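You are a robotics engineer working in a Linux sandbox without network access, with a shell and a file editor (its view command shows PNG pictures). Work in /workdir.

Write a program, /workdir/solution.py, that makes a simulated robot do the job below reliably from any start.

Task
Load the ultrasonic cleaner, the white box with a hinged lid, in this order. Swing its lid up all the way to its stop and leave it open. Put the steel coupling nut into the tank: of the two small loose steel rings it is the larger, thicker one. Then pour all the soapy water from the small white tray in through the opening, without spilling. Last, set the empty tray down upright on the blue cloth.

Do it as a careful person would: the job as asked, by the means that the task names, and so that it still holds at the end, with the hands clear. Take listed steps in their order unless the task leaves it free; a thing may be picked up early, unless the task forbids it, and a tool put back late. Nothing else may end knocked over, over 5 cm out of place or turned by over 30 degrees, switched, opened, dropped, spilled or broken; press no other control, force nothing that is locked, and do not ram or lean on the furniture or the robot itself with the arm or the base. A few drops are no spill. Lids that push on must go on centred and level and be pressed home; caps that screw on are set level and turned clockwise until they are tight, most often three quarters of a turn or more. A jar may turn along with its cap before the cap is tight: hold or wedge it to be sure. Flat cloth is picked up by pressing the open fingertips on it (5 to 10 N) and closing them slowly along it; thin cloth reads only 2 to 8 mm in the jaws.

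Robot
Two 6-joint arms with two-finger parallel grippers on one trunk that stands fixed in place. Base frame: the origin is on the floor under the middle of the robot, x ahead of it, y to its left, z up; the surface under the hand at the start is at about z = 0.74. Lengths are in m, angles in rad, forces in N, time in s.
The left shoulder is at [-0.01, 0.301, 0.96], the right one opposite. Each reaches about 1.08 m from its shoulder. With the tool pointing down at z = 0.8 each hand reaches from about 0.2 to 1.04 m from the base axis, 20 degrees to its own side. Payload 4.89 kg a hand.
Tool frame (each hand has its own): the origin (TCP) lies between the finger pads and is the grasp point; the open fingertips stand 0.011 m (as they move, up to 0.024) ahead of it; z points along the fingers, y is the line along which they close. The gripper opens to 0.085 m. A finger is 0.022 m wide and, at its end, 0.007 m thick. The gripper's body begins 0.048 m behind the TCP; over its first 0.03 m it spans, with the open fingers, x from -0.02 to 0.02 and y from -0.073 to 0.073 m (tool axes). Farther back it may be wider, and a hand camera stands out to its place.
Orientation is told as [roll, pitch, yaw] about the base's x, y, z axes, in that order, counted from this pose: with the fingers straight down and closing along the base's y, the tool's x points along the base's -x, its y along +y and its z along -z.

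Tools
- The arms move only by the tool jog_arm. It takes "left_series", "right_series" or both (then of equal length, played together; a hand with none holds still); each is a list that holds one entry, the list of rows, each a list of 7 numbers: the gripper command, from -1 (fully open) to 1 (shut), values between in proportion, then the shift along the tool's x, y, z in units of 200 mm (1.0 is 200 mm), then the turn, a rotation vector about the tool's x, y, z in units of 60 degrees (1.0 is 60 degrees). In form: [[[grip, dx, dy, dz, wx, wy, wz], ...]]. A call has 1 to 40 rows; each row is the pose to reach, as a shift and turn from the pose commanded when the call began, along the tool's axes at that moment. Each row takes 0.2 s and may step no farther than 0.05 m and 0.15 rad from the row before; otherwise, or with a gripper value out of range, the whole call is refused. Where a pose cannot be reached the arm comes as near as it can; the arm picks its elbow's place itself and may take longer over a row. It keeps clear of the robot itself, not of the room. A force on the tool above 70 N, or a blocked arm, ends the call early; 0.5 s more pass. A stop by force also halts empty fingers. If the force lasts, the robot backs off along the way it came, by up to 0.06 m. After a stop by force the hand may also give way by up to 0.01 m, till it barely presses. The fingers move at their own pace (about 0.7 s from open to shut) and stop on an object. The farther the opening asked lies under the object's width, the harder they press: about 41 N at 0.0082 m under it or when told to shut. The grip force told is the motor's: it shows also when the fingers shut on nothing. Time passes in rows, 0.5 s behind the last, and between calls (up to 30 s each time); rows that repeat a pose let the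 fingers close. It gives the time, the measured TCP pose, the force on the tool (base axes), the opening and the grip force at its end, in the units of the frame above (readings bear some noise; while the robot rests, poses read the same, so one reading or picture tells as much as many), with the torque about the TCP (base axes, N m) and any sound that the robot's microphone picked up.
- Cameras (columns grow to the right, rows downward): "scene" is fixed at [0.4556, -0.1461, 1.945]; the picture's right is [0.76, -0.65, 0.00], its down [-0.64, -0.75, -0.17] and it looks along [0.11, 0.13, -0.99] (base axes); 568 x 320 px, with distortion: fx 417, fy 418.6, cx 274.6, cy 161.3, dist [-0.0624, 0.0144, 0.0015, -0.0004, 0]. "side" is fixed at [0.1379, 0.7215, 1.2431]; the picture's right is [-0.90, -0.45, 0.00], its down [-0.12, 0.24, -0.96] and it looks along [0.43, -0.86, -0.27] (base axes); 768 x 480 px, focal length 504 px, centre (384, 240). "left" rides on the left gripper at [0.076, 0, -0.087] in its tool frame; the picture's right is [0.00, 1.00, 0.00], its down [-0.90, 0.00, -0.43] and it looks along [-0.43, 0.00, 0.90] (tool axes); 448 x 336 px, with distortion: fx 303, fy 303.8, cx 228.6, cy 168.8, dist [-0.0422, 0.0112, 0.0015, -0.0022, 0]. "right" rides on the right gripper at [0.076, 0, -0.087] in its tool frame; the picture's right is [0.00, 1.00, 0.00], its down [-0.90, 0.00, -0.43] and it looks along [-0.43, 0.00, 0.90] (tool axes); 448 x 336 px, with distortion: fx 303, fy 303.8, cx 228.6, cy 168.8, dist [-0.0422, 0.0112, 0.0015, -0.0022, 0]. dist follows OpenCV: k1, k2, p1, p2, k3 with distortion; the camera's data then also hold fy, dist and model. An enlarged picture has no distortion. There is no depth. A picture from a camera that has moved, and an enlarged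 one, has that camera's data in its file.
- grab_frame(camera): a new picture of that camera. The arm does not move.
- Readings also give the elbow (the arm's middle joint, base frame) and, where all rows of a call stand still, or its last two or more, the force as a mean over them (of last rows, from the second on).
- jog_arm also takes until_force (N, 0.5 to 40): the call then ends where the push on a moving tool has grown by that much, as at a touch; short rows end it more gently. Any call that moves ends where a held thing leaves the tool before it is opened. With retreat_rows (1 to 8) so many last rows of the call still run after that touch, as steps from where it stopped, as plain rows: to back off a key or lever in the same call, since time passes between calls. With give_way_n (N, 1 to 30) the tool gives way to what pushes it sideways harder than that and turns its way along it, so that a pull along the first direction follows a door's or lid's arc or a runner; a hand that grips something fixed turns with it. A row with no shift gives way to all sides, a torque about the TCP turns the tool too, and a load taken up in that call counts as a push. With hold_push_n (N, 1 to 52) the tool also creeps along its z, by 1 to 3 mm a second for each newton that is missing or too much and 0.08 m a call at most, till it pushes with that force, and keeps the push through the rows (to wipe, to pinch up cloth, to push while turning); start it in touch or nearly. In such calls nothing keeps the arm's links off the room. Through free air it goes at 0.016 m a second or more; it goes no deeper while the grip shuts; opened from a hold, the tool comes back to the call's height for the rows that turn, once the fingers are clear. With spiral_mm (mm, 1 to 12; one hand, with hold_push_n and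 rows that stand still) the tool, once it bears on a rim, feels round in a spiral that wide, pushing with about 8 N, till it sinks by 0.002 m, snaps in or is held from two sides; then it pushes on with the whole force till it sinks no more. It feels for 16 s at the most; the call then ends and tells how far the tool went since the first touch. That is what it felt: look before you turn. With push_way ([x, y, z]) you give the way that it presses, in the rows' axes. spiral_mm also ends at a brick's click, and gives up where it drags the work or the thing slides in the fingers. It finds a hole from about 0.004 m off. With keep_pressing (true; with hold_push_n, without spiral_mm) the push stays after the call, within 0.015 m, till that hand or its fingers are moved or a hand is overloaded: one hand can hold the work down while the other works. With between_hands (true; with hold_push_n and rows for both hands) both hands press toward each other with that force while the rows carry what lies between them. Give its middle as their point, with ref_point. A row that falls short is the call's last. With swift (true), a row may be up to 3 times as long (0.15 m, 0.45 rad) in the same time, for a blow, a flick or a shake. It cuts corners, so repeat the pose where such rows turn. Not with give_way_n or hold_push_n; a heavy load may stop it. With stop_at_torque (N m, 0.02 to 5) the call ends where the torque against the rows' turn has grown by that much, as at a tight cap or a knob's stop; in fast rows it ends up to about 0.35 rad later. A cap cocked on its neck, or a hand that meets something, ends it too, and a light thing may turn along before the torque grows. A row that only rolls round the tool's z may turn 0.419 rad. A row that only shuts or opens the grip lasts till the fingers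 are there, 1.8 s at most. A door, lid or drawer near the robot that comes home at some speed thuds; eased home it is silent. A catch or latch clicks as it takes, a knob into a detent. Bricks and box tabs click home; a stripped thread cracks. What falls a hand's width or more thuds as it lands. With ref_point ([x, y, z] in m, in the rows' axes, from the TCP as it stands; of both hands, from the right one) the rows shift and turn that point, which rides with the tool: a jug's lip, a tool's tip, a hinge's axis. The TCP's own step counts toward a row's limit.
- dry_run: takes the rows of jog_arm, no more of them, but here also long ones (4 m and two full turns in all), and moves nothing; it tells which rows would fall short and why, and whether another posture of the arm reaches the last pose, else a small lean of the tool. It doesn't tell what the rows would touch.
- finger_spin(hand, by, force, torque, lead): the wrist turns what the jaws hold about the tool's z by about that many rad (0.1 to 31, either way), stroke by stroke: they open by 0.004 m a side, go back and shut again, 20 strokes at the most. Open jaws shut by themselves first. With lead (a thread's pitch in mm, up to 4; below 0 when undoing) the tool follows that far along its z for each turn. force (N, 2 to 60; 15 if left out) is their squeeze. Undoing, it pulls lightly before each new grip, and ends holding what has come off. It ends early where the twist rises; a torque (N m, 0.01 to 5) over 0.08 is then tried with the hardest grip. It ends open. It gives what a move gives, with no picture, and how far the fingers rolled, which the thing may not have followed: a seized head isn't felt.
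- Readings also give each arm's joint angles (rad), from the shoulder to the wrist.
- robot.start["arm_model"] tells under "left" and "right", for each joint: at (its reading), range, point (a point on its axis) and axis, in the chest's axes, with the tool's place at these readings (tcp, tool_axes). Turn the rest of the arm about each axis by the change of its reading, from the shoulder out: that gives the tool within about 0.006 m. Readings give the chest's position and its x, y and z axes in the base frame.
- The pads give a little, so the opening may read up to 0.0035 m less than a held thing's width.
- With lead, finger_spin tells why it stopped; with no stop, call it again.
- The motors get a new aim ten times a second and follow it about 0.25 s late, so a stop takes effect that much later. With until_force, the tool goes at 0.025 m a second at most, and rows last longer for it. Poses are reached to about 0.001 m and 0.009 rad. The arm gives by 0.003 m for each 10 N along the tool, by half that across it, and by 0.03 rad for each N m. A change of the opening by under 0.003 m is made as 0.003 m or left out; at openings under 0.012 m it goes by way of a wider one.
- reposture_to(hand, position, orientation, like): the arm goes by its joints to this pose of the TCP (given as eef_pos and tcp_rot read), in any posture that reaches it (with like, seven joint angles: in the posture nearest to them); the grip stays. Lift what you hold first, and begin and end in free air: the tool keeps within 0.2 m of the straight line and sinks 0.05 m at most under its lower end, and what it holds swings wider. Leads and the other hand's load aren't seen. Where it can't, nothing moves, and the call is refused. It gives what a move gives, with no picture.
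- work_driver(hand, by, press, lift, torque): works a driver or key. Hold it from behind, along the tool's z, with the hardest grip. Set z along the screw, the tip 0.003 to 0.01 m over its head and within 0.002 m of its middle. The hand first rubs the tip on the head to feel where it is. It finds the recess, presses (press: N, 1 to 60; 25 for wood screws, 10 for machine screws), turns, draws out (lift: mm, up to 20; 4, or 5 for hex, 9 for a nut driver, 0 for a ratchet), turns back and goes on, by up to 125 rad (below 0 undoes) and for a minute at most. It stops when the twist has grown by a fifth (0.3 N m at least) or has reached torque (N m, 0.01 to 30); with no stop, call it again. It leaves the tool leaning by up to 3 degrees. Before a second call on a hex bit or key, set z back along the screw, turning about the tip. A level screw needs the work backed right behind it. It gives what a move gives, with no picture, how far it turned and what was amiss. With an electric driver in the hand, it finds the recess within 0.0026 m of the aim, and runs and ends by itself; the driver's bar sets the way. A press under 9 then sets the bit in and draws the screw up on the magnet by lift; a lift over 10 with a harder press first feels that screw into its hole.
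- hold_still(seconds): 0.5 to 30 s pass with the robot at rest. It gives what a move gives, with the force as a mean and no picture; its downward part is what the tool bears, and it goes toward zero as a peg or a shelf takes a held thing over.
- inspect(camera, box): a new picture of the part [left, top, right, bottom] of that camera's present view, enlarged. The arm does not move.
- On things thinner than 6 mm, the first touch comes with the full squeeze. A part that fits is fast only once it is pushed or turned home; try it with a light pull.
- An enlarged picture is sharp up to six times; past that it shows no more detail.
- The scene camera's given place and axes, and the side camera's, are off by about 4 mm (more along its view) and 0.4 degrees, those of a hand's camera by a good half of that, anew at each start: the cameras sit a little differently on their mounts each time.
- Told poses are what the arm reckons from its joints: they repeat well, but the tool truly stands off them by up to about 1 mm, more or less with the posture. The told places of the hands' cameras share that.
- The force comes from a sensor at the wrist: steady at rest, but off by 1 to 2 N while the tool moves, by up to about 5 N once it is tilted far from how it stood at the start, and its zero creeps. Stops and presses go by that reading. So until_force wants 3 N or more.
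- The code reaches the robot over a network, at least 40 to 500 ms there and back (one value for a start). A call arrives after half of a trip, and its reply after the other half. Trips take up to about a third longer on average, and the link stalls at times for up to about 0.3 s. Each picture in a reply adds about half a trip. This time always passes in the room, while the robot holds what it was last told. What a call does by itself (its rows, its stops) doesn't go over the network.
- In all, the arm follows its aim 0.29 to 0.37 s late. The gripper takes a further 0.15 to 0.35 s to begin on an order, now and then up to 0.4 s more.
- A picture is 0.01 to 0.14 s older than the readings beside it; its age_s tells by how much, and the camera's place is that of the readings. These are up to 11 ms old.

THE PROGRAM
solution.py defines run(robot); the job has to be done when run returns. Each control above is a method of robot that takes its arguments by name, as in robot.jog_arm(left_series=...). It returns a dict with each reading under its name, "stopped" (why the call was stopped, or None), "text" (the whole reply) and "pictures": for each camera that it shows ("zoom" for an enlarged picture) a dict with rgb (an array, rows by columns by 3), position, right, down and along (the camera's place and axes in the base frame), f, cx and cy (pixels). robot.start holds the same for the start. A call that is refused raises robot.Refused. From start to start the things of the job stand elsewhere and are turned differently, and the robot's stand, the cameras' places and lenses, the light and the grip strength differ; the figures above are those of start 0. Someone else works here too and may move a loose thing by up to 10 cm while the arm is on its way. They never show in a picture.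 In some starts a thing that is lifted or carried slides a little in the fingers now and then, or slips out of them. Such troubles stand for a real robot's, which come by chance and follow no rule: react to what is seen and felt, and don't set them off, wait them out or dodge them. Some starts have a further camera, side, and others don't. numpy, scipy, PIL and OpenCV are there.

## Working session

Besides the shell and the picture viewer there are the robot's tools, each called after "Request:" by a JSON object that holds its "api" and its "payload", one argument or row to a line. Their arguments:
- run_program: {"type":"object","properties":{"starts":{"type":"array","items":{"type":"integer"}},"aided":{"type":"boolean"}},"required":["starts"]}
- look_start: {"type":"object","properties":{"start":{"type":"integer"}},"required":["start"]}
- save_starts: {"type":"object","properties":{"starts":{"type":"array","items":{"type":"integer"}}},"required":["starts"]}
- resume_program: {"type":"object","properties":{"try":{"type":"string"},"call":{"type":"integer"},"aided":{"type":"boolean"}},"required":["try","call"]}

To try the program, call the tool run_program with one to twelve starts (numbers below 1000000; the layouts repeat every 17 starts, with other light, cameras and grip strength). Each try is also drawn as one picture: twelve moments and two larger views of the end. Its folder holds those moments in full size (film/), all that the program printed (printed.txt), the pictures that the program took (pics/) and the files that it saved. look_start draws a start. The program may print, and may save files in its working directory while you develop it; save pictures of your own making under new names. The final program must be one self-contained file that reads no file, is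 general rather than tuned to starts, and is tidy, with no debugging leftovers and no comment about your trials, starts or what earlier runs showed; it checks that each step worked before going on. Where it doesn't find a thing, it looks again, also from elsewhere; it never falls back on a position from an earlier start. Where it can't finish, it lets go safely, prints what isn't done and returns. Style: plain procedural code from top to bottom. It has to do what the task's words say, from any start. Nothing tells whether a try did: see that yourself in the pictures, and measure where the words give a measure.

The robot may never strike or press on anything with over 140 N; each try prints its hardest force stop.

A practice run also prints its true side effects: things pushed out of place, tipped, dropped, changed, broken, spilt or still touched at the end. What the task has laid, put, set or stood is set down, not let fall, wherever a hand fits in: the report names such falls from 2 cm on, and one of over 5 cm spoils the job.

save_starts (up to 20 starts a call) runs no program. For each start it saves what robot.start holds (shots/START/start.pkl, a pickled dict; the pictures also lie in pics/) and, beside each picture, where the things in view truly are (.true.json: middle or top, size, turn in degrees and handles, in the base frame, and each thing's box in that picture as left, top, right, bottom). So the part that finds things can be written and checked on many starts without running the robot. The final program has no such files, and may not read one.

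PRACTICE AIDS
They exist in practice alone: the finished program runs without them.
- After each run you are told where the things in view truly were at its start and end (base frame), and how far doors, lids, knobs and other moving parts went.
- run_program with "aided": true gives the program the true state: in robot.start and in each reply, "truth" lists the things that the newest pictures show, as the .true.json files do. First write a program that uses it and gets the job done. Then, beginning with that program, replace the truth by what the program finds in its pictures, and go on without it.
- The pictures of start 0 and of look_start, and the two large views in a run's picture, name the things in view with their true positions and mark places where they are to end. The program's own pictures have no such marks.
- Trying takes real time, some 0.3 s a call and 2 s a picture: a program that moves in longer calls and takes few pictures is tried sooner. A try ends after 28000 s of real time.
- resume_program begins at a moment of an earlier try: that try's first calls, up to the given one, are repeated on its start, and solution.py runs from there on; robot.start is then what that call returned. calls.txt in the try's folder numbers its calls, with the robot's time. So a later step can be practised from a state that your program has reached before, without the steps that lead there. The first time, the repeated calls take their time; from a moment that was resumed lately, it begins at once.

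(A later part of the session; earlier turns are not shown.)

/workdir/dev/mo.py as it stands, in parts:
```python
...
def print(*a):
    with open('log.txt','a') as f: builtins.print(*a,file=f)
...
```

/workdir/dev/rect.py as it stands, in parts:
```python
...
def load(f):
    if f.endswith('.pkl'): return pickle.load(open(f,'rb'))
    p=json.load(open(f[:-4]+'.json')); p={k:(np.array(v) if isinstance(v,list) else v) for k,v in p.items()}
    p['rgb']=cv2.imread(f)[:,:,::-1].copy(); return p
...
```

```bash
cd /workdir; ls; ls dev runs | head -80; cat dev/mo.py; cat dev/e6.py
```

```text
dev
pics
runs
shots
solution.py
start0
summ.py
dev:
e1.py
e2.py
e3.py
e4.py
e5.py
e6.py
ev.py
kin.py
lib.py
mo.py
mont.py
rect.py

runs:
002_start0
003_start0
004_start0
005_start10
006_start10
007_start1
007_start11
007_start2
007_start3
007_start5
007_start6
008_start10
008_start12
008_start13
008_start14
008_start4
008_start7
008_start8
008_start9
import numpy as np, cv2, pickle
from scipy.spatial.transform import Rotation
from types import SimpleNamespace
UP=np.array([0,0,1.0])
S=SimpleNamespace()
import builtins
def print(*a):
    with open('log.txt','a') as f: builtins.print(*a,file=f)
def axes(heading,tilt,spin=0.0):
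    return Rotation.from_euler('ZY',[heading,-tilt],degrees=True).as_matrix()@np.diag([-1.0,1,-1])@Rotation.from_euler('Z',spin,degrees=True).as_matrix()
def way(a): return np.array([np.cos(np.radians(a)),np.sin(np.radians(a)),0.0])
def measured(h):
    return np.array(S.last[h+'_eef_pos']),Rotation.from_euler('xyz',S.last[h+'_tcp_rot']).as_matrix()@np.diag([-1.0,1,-1])
def init(robot):
    S.robot=robot; S.last=robot.start; S.grip={'left':-1.0,'right':-1.0}
    S.cmd={h:measured(h) for h in ('left','right')}
    S.pose={h:np.r_[S.cmd[h][0],0,0,0] for h in S.cmd}
def play(h,poses,**kw):
    poses=[np.array(p,float) for p in poses]
    while poses:
        part,poses=poses[:40],poses[40:]
        p,R=S.cmd[h]
        rows=[[S.grip[h],*(R.T@(q[:3]-p)/0.2),*(Rotation.from_matrix(R.T@axes(*q[3:])).as_rotvec()/(np.pi/3))] for q in part]
        S.last=r=S.robot.jog_arm(**{h+'_series':[np.array(rows).tolist()]},**kw)
        q=part[-1]; S.pose[h]=q.copy(); S.cmd[h]=(q[:3],axes(*q[3:]))
        mp,mR=measured(h)
        e=mp-q[:3]; er=np.degrees(Rotation.from_matrix(mR@axes(*q[3:]).T).magnitude())
        print('  %s t %.1f'%(h,r['time_s']),np.round(q,3),'err mm',np.round(e*1000,1),'deg %.2f'%er,'F',r[h+'_wrist_force'],'T',r[h+'_wrist_torque'],'o',r[h+'_opening'],r[h+'_grip_force'],'q',np.round(r[h+'_joint angles'],2),r['stopped'] or '')
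        if 'ound' in r['text']: print([l for l in r['text'].split('\n') if 'ound' in l])
        if r['stopped'] or np.linalg.norm(e)>0.006:
            S.cmd[h]=(mp,mR); S.pose[h][:3]=mp
            if not r['stopped']: print('SHORT',r['text'])
            S.pose[h][3:]=min(part,key=lambda q:np.linalg.norm(q[:3]-mp)+0.3*Rotation.from_matrix(mR@axes(*q[3:]).T).magnitude())[3:]
            if r['stopped']: return False
    return True
def move(h,pos=None,ang=None,speed=0.2,turn=35,opening=None,hold=0,**kw):
    a=S.pose[h]; b=np.r_[a[:3] if pos is None else pos,a[3:] if ang is None else ang]
    if opening is not None: S.grip[h]=float(np.clip(1-2*opening/0.085,-1,1))
    d=np.abs(b-a)[3:]
    n=int(np.ceil(np.pi/2*max(np.linalg.norm(b[:3]-a[:3])/speed,np.hypot(d[0]+d[2],d[1])/turn)/0.2))
    n=max(n,1)
    return play(h,[a+(b-a)*(1-np.cos(np.pi*i/n))/2 for i in range(1,n+1)]+[b]*hold,**kw)
def snap(cam,name,box=None):
    r=S.robot.grab_frame(camera=cam) if box is None else S.robot.inspect(camera=cam,box=box)
    pic=r['pictures'][cam if box is None else 'zoom']
    pickle.dump(pic,open(name+'.pkl','wb'))
    cv2.imwrite(name+'.png',pic['rgb'][:,:,::-1])
    return r
def truth(r):
    return {x['name']:x for x in r['truth']}
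import json
LOG={}
def shot(cam,name):
    T=truth(snap(cam,name))
    S.T.update(T)
    LOG[name]=dict(T=T,pose=S.pose[cam].tolist() if cam in S.pose else None,t=S.last['time_s'])
    for n in ('coupling nut','soapy water tray','wiping cloth','ultrasonic cleaner','steel ferrule'):
        if n in T:
            c=np.array(T[n]['centre'])
            if n in S.seen and np.linalg.norm(c-S.seen[n])>0.003 and n!=S.held: print('MOVED',name,n,S.seen[n],c,T[n].get('yaw'),T[n].get('tilt'))
            S.seen[n]=c
            if n==S.held:
                h='left' if n=='coupling nut' else 'right'
                p,R=measured(h); print('INHAND',name,np.round(R.T@(c-p)*1000,1),T[n].get('yaw'),T[n].get('tilt'),S.last[h+'_opening'])
    json.dump(LOG,open('log.json','w'))
def pos(n): return np.array(S.T[n]['centre'])
def run(robot):
    np.set_printoptions(suppress=True)
    init(robot)
    S.T=truth(robot.start); S.held=None; S.seen={n:np.array(t['centre']) for n,t in S.T.items()}
    move('left',[0.45,0.25,1.2],(0,0,0)); shot('left','l0')
    c=pos('ultrasonic cleaner')
    move('right',[c[0]-0.14,c[1],1.12],(0,0,0)); shot('right','c1')
    piv=np.array(S.T['ultrasonic cleaner lid']['pivot']); yaw=-1.5; u=way(yaw)
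    mid=np.r_[pos('ultrasonic cleaner')[:2],0.865]
    move('right',[c[0]-0.06,c[1],1.0],(0,-10,0)); shot('right','c2')
    R=axes(yaw,58)
    def tcp(phi,r,below=0.002):
        f=np.radians(phi)
        c=piv+r*(-np.cos(f)*u+np.sin(f)*UP)-below*(np.sin(f)*u+np.cos(f)*UP)
        return c-R@np.array([-0.011,0,0.024])
    A=(yaw,58,0)
    move('right',tcp(0,0.32,-0.06),A); shot('right','c3')
    move('right',tcp(0,0.26,0.011),speed=0.1,opening=0)
    shot('right','c4')
    move('right',tcp(0,0.235,0.011),speed=0.03)
    play('right',[np.r_[tcp(f,r,b),A] for f,r,b in [(0,.235,.006),(1,.234,.004),(2,.233,.002),(4,.231,.002),(7,.229,.002),(11,.227,.002)]+[(f,.224,.002) for f in list(range(16,92,5))+[94,96,97,98,99,99.5,100,100.2]]],)
    move('right',tcp(90,0.224)-0.2*u,opening=0.085)
    shot('right','c5')
    move('right',[0.45,-0.4,1.15],(0,0,0),opening=0.085); shot('right','c6')
    A=(-5,25,180); z=axes(*A)[:,2]
    move('left',np.r_[c[:2],0]+[-0.05,0.25,1.08],A,turn=42); shot('left','n0')
    for k in range(3):
        nut=pos('coupling nut')
        g=np.r_[nut[:2],0.7685]-0.004*way(A[0])
        move('left',g-0.13*z,A); shot('left','n1_%d'%k)
        if np.linalg.norm(pos('coupling nut')-nut)>0.003: continue
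        move('left',g-0.04*z,A,opening=0.052); shot('left','n2_%d'%k)
        if np.linalg.norm(pos('coupling nut')-nut)>0.003: continue
        move('left',g,A,speed=0.04); shot('left','n3_%d'%k)
        if np.linalg.norm(pos('coupling nut')-nut)>0.003: continue
        break
    move('left',opening=0.0,hold=0); S.held='coupling nut'; shot('left','n5')
    move('left',g-0.2*z,A,speed=0.15); shot('left','n6')
    B=(-22,25,180); zb=axes(*B)[:,2]
    d=np.r_[mid[:2],0.85]-0.012*u-0.012*way(yaw+90)
    move('left',d-0.13*zb,B); shot('left','n7')
    move('left',d,B,speed=0.1); shot('left','n8')
    play('left',[np.r_[d-UP*(0.01+0.002*i),B] for i in range(1,21)],until_force=4)
    shot('left','n9')
    move('left',opening=0.040); S.held=None
    move('left',S.pose['left'][:3]+0.03*UP,speed=0.05)
    move('left',d-0.13*zb,speed=0.1); shot('left','n10')
    move('left',[0.55,0.45,1.2],(10,25,180),opening=0.085);shot('left','n11')
    shot('scene','s1')
    th=35
    for k in range(3):
        tr=S.T['soapy water tray']; c=np.array(tr['centre']); al=(tr['yaw']-yaw+90)%180-90
        side=1 if al>0 else -1
        h=al+yaw
        a=way(h); n=way(h+90)
        g=np.r_[c[:2],0.775]+side*0.0425*n-0.005*a
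        A=(h,th,0); z=axes(*A)[:,2]
        move('right',np.r_[c[:2],0.98]+0.02*a,(h,0,0)); shot('right','t1_%d'%k)
        if np.linalg.norm(pos('soapy water tray')-c)>0.003: continue
        move('right',g+0.06*UP-0.02*a,A,opening=0.035); shot('right','t2_%d'%k)
        if np.linalg.norm(pos('soapy water tray')-c)>0.003: continue
        move('right',g,A,speed=0.05); shot('right','t3_%d'%k)
        if np.linalg.norm(pos('soapy water tray')-c)>0.003: continue
        break
    move('right',opening=0,hold=2); S.held='soapy water tray'; shot('right','t4')
    move('right',g+0.02*UP,speed=0.03,hold=3); shot('right','t4b')
    move('right',g+0.155*UP,speed=0.06,hold=3); shot('right','t5')
    H=yaw+side*90; a=way(H); n=way(H+90)
    def tp(beta,lipz,fw=0.0):
        b=np.radians(beta); lip=np.r_[mid[:2],lipz]+fw*a
        f=a*np.cos(b)-UP*np.sin(b); up=a*np.sin(b)+UP*np.cos(b)
        return np.r_[lip-0.075*f-0.007*up+side*0.0425*n,H,th-beta,0]
    q=tp(0,0.937,-0.005)
    move('right',q[:3],q[3:],speed=0.08,turn=20,hold=3); shot('right','t6')
    def lz(b): return np.interp(b,[0,15,45,110],[0.937,0.92,0.89,0.89])
    for b0,b1 in ((0,35),(35,70),(70,105)):
        play('right',[tp(b,lz(b),-0.005) for b in np.linspace(b0,b1,21)[1:]]+[tp(b1,lz(b1),-0.005)]*5)
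        shot('right','p%d'%b1)
    play('right',[tp(b,lz(b),-0.005) for b in np.linspace(105,0,25)[1:]]+[tp(0,lz(0),-0.005)]*3)
    shot('right','t7'); shot('left','l2')
    cl=pos('wiping cloth')
    H=side*35+25; a=way(H); n=way(H+90)
    g=np.r_[cl[:2],0.775]+side*0.0425*n-0.005*a
    move('right',g+0.16*UP,(H,th,0)); shot('right','t8')
    move('right',g+0.025*UP,speed=0.1); shot('right','t9')
    play('right',[np.r_[g+UP*(0.025-0.0015*i),H,th,0] for i in range(1,22)],until_force=4)
    shot('right','t10')
    move('right',opening=0.035); S.held=None
    move('right',g+0.15*UP,speed=0.1)
    move('right',np.r_[cl[:2],1.05]+0.02*a,(H,0,0),opening=0.085); shot('right','t11')
    move('right',[0.45,-0.3,1.15],(0,0,0))
```

```bash
cd /workdir; cat dev/rect.py; cat dev/kin.py; cat dev/mont.py; cat dev/ev.py
```

```text
import numpy as np, cv2, pickle, json, sys
def load(f):
    if f.endswith('.pkl'): return pickle.load(open(f,'rb'))
    p=json.load(open(f[:-4]+'.json')); p={k:(np.array(v) if isinstance(v,list) else v) for k,v in p.items()}
    p['rgb']=cv2.imread(f)[:,:,::-1].copy(); return p
def project(pic,P):
    d=np.asarray(P,float)-pic['position']
    z=d@pic['along']; x=d@pic['right']/z; y=d@pic['down']/z
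    if pic.get('dist') is not None:
        k1,k2,p1,p2,k3=pic['dist']; r=x*x+y*y; g=1+k1*r+k2*r*r+k3*r**3
        x,y=x*g+2*p1*x*y+p2*(r+2*x*x), y*g+p1*(r+2*y*y)+2*p2*x*y
    return np.stack([pic['cx']+pic['f']*x,pic['cy']+pic.get('fy',pic['f'])*y],-1)
def ray(pic,uv):
    K=np.array([[pic['f'],0,pic['cx']],[0,pic.get('fy',pic['f']),pic['cy']],[0,0,1]])
    d=pic.get('dist'); n=cv2.undistortPoints(np.array(uv,float).reshape(-1,1,2),K,None if d is None else np.array(d,float)).reshape(-1,2)
    return pic['along']+n[:,:1]*pic['right']+n[:,1:]*pic['down']
def onz(pic,uv,z):
    r=ray(pic,uv); return pic['position']+r*((z-pic['position'][2])/r[:,2:])
def tri(obs):
    A=np.zeros((3,3)); b=np.zeros(3)
    for pic,uv in obs:
        r=ray(pic,uv)[0]; r/=np.linalg.norm(r); M=np.eye(3)-np.outer(r,r); A+=M; b+=M@pic['position']
    return np.linalg.solve(A,b)
def plane(pic,o,u,v,ur,vr,res,grid=0.01):
    us=np.arange(ur[0],ur[1],res); vs=np.arange(vr[0],vr[1],res)
    P=np.array(o,float)+us[None,:,None]*np.array(u,float)+vs[:,None,None]*np.array(v,float)
    m=project(pic,P).astype(np.float32)
    im=cv2.remap(pic['rgb'],m[...,0],m[...,1],cv2.INTER_CUBIC)[:,:,::-1].copy()
    if grid:
        ov=im.copy()
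        for k in range(int(np.ceil(ur[0]/grid)),int(ur[1]/grid)+1):
            c=int(round((k*grid-ur[0])/res)); cv2.line(ov,(c,0),(c,im.shape[0]),(0,200,255) if k%5 else (0,0,255),1)
            if k%2==0: cv2.putText(im,'%d'%round(k*grid*1000),(c,12),0,0.4,(0,255,0));cv2.putText(ov,'%d'%round(k*grid*1000),(c,12),0,0.4,(0,255,0))
        for k in range(int(np.ceil(vr[0]/grid)),int(vr[1]/grid)+1):
            c=int(round((k*grid-vr[0])/res)); cv2.line(ov,(0,c),(im.shape[1],c),(0,200,255) if k%5 else (0,0,255),1)
            if k%2==0: cv2.putText(im,'%d'%round(k*grid*1000),(0,c),0,0.4,(0,255,0));cv2.putText(ov,'%d'%round(k*grid*1000),(0,c),0,0.4,(0,255,0))
        im=cv2.addWeighted(im,0.7,ov,0.3,0)
    return im
import numpy as np, pickle
from scipy.spatial.transform import Rotation as Rot
from scipy.optimize import least_squares
st=pickle.load(open('/workdir/shots/0/start.pkl','rb')); M=st['arm_model']; C=np.array(st['chest position'])
R0=np.diag([-1.0,1.0,-1.0])
def ori(roll=0,pitch=0,yaw=0): return Rot.from_euler('xyz',[roll,pitch,yaw],degrees=True).as_matrix()@R0
def fk(h,q):
    m=M[h]; R=np.eye(3); t=np.zeros(3); pts=[]; axs=[]
    for i in range(7):
        p=np.array(m['point'][i]); a=np.array(m['axis'][i],float)
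        pts.append(R@p+t+C); axs.append(R@a)
        if not a.any(): continue
        Ri=Rot.from_rotvec(a/np.linalg.norm(a)*(q[i]-m['at'][i])).as_matrix()
        t=t+R@(p-Ri@p); R=R@Ri
    return R@np.array(m['tcp'])+t+C, R@np.array(m['tool_axes']).T, np.array(pts), np.array(axs)
def ik(h,p,R,q0=None):
    q=np.array(M[h]['at'] if q0 is None else q0,float)
    lo,hi=np.array(M[h]['range']).T
    for it in range(200):
        P,Q,pts,axs=fk(h,q)
        e=np.r_[p-P,Rot.from_matrix(R@Q.T).as_rotvec()*0.3]
        if np.linalg.norm(e)<1e-5: break
        J=np.vstack([np.cross(axs,P-pts).T,axs.T*0.3])
        dq=J.T@np.linalg.solve(J@J.T+1e-4*np.eye(6),e)
        dq*=min(1,0.2/np.abs(dq).max())
        q=np.clip(q+dq,lo,hi)
    return q,np.linalg.norm(e),pts
def rep(h,p,R,q0=None,tag=''):
    q,e,pts=ik(h,np.array(p,float),R,q0)
    print(tag,h,np.round(p,3),'err %.4f'%e,'q',np.round(q,2),'elbow',np.round(pts[3],2),'w1',np.round(pts[4],2),'w2',np.round(pts[5],2))
    return q
import sys
from PIL import Image, ImageDraw
import os
out=sys.argv[1]; cols=int(sys.argv[2]); w=int(sys.argv[3]); fs=sys.argv[4:]
ims=[Image.open(f).convert('RGB') for f in fs]
h=max(int(i.size[1]*w/i.size[0]) for i in ims)
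W=Image.new('RGB',(cols*w,((len(ims)+cols-1)//cols)*h))
for k,(i,f) in enumerate(zip(ims,fs)):
    j=i.resize((w,int(i.size[1]*w/i.size[0])),Image.LANCZOS)
    ImageDraw.Draw(j).text((3,3),'/'.join(f.split('/')[-2:]),fill=(255,255,0))
    W.paste(j,((k%cols)*w,(k//cols)*h))
W.save(out)
import sys,re,numpy as np
for d in sys.argv[1:]:
    print('==',d); prev=None
    for l in open(d+'/log.txt'):
        if l.startswith('INHAND'):
            v=np.array(re.search(r'\[(.*)\]',l).group(1).split(),float)
            if prev is not None and l.split()[1] not in('n5','t4') and np.linalg.norm(v-prev)>2.2: print('  slide',prev,l.strip())
            prev=v
        elif re.search('MOVED|SHORT|ound',l) or ('stopped' in l and 'as was asked' not in l): print(' ',l.strip()[:330])
```

View /workdir/start0/pics/000_scene.png

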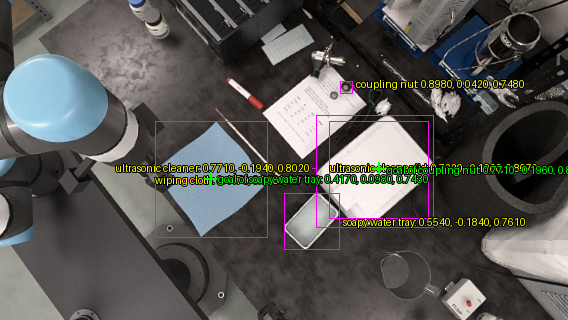

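```bash
cd /workdir; python dev/mont.py /tmp/m.png 4 448 shots/{1,2,3,4}/pics/000_scene.png shots/{1,2,3,4}/pics/000_right.png shots/{1,2,3,4}/pics/000_left.png; python - <<'E'
import pickle,numpy as np
for i in range(17):
    s=pickle.load(open(f'/workdir/shots/{i}/start.pkl','rb'))
    print(i,s['left_eef_pos'],s['right_eef_pos'],s['left_tcp_rot'],s['right_tcp_rot'],np.round(s['pictures']['scene']['position'],2),np.round(s['pictures']['scene']['along'],2),round(s['pictures']['scene']['f']),round(s['pictures']['right']['f']),s['pictures']['scene']['rgb'].shape)
E
```

```text
0 [0.3806, 0.0749, 1.3066] [0.3791, -0.285, 1.3168] [0.0, 0.0, 0.0] [0.0, 0.0, 0.0] [ 0.46 -0.15  1.94] [ 0.11  0.13 -0.99] 417 303 (320, 568, 3)
1 [0.3854, 0.0482, 1.2169] [0.4479, -0.3372, 1.2835] [0.0, 0.0, 0.0] [-0.002, 0.0, 0.0] [0.41 0.08 1.91] [ 0.23 -0.17 -0.96] 387 303 (320, 568, 3)
2 [0.3862, 0.0392, 1.2171] [0.357, -0.3127, 1.3267] [0.0, 0.0, 0.0] [-0.002, 0.0, -0.002] [ 0.48 -0.21  1.95] [ 0.07  0.12 -0.99] 417 303 (320, 568, 3)
3 [0.3838, 0.0595, 1.2872] [0.3419, -0.1832, 1.3033] [-0.002, 0.0, 0.0] [0.0, 0.0, 0.0] [ 0.38 -0.15  1.91] [ 0.25  0.14 -0.96] 385 303 (320, 568, 3)
4 [0.4615, 0.109, 1.2169] [0.343, -0.1833, 1.3004] [0.0, 0.0, 0.0] [0.0, 0.0, -0.002] [0.75 0.39 2.19] [-0.09 -0.39 -0.92] 417 303 (320, 568, 3)
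5 [0.3792, 0.0831, 1.2944] [0.4341, -0.3549, 1.2671] [-0.002, 0.0, 0.0] [0.0, 0.0, 0.0] [ 0.49 -0.33  1.91] [ 0.02  0.24 -0.97] 417 303 (320, 568, 3)
6 [0.3757, 0.097, 1.2868] [0.3547, -0.1567, 1.3169] [0.0, 0.0, 0.002] [0.003, 0.0, 0.0] [0.66 0.31 1.88] [-0.1  -0.41 -0.91] 374 303 (320, 568, 3)
7 [0.4532, 0.1388, 1.2174] [0.4216, -0.2177, 1.285] [0.0, 0.0, 0.0] [0.002, 0.0, 0.0] [0.34 0.08 1.88] [ 0.23 -0.16 -0.96] 279 303 (320, 568, 3)
8 [0.3855, 0.0423, 1.2169] [0.3615, -0.3068, 1.3199] [0.0, 0.0, 0.0] [0.0, 0.0, 0.0] [0.64 0.24 1.87] [-0.05 -0.47 -0.88] 377 303 (320, 568, 3)
9 [0.3755, 0.0993, 1.2488] [0.3317, -0.2007, 1.303] [-0.001, -0.002, 0.0] [0.0, -0.002, 0.0] [ 0.63 -0.35  1.9 ] [-0.08  0.3  -0.95] 353 303 (320, 568, 3)
10 [0.385, 0.0497, 1.217] [0.3864, -0.2753, 1.2963] [0.0, 0.0, 0.0] [0.0, 0.0, 0.0] [0.65 0.24 1.85] [-0.09 -0.44 -0.89] 374 303 (320, 568, 3)
11 [0.3827, 0.0657, 1.2169] [0.4097, -0.3821, 1.2688] [0.0, 0.0, 0.002] [0.002, 0.0, -0.002] [0.63 0.19 1.85] [-0.14 -0.31 -0.94] 417 303 (320, 568, 3)
12 [0.3794, 0.0825, 1.2939] [0.4496, -0.3346, 1.2416] [0.0, 0.0, 0.0] [0.0, 0.0, 0.0] [ 0.45 -0.15  1.93] [ 0.17  0.13 -0.98] 377 303 (320, 568, 3)
13 [0.387, 0.0323, 1.2439] [0.3207, -0.2183, 1.33] [0.002, -0.002, -0.002] [0.0, -0.002, 0.0] [ 0.47 -0.31  1.93] [ 0.09  0.23 -0.97] 417 303 (320, 568, 3)
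14 [0.3789, 0.0823, 1.2928] [0.331, -0.2019, 1.3053] [0.0, -0.002, 0.0] [0.0, 0.0, 0.0] [ 0.6 -0.4  1.9] [-0.01  0.26 -0.96] 417 303 (320, 568, 3)
15 [0.3779, 0.088, 1.2383] [0.4421, -0.3446, 1.2896] [0.0, 0.0, 0.0] [0.0, -0.002, -0.002] [ 0.19 -0.08  1.86] [ 0.33 -0.08 -0.94] 285 303 (320, 568, 3)
16 [0.3669, 0.1256, 1.2747] [0.4133, -0.232, 1.2795] [0.0, 0.0, -0.005] [0.002, -0.002, 0.0] [ 0.62 -0.03  1.92] [-0.08  0.02 -1.  ] 273 303 (320, 568, 3)
```

View /tmp/m.png

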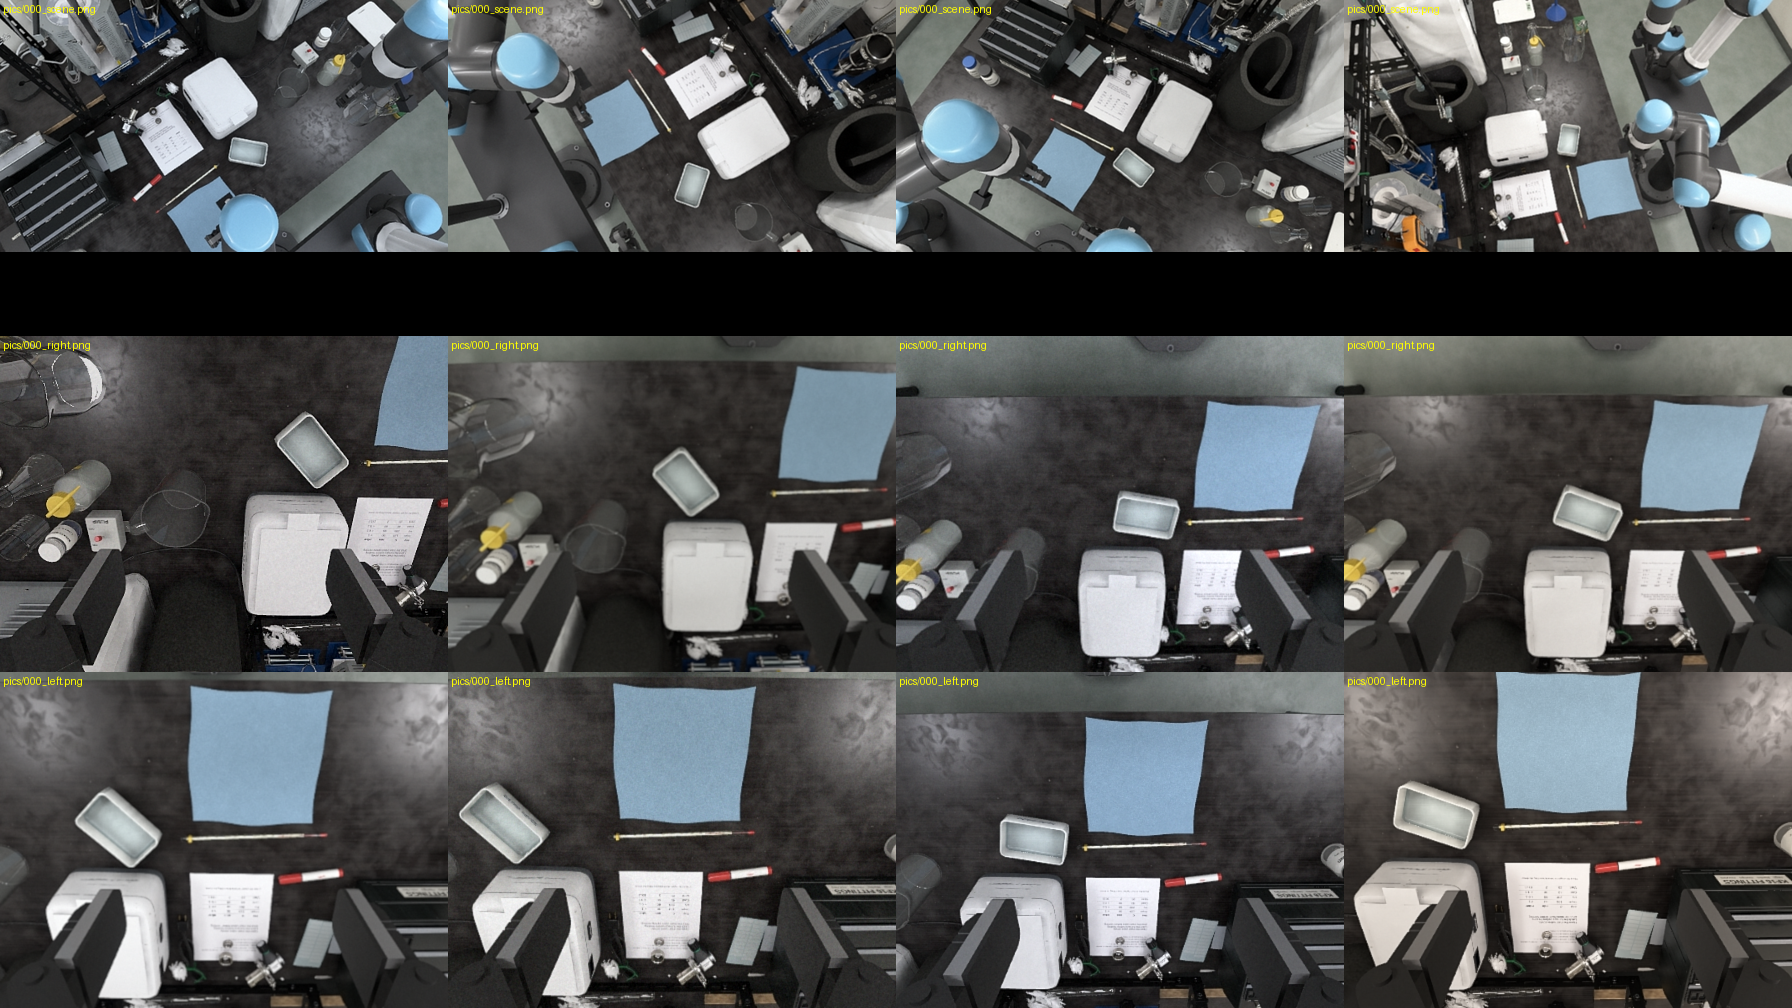

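```bash
cd /workdir; r=runs/008_start4; ls $r | head -100 | tr '\n' ' '; python dev/mont.py /tmp/m.png 4 448 $r/{l0,c1,c2,c3,c4,c5,c6,n0,n1_0,n2_0,n3_0,n5,n6,n7,n8,n10}.png;  python dev/mont.py /tmp/m2.png 4 448 $r/{n11,t1_0,t2_0,t3_0,t4,t5,t6,p35,p70,p105,t7,l2,t8,t9,t10,t11}.png
```

```text
c1.pkl c1.png c2.pkl c2.png c3.pkl c3.png c4.pkl c4.png c5.pkl c5.png c6.pkl c6.png calls.txt film film.png l0.pkl l0.png l2.pkl l2.png log.json log.txt n0.pkl n0.png n10.pkl n10.png n11.pkl n11.png n1_0.pkl n1_0.png n2_0.pkl n2_0.png n3_0.pkl n3_0.png n5.pkl n5.png n6.pkl n6.png n7.pkl n7.png n8.pkl n8.png n9.pkl n9.png p105.pkl p105.png p35.pkl p35.png p70.pkl p70.png pics printed.txt s1.pkl s1.png solution.py t10.pkl t10.png t11.pkl t11.png t1_0.pkl t1_0.png t2_0.pkl t2_0.png t3_0.pkl t3_0.png t4.pkl t4.png t4b.pkl t4b.png t5.pkl t5.png t6.pkl t6.png t7.pkl t7.png t8.pkl t8.png t9.pkl t9.png 
```

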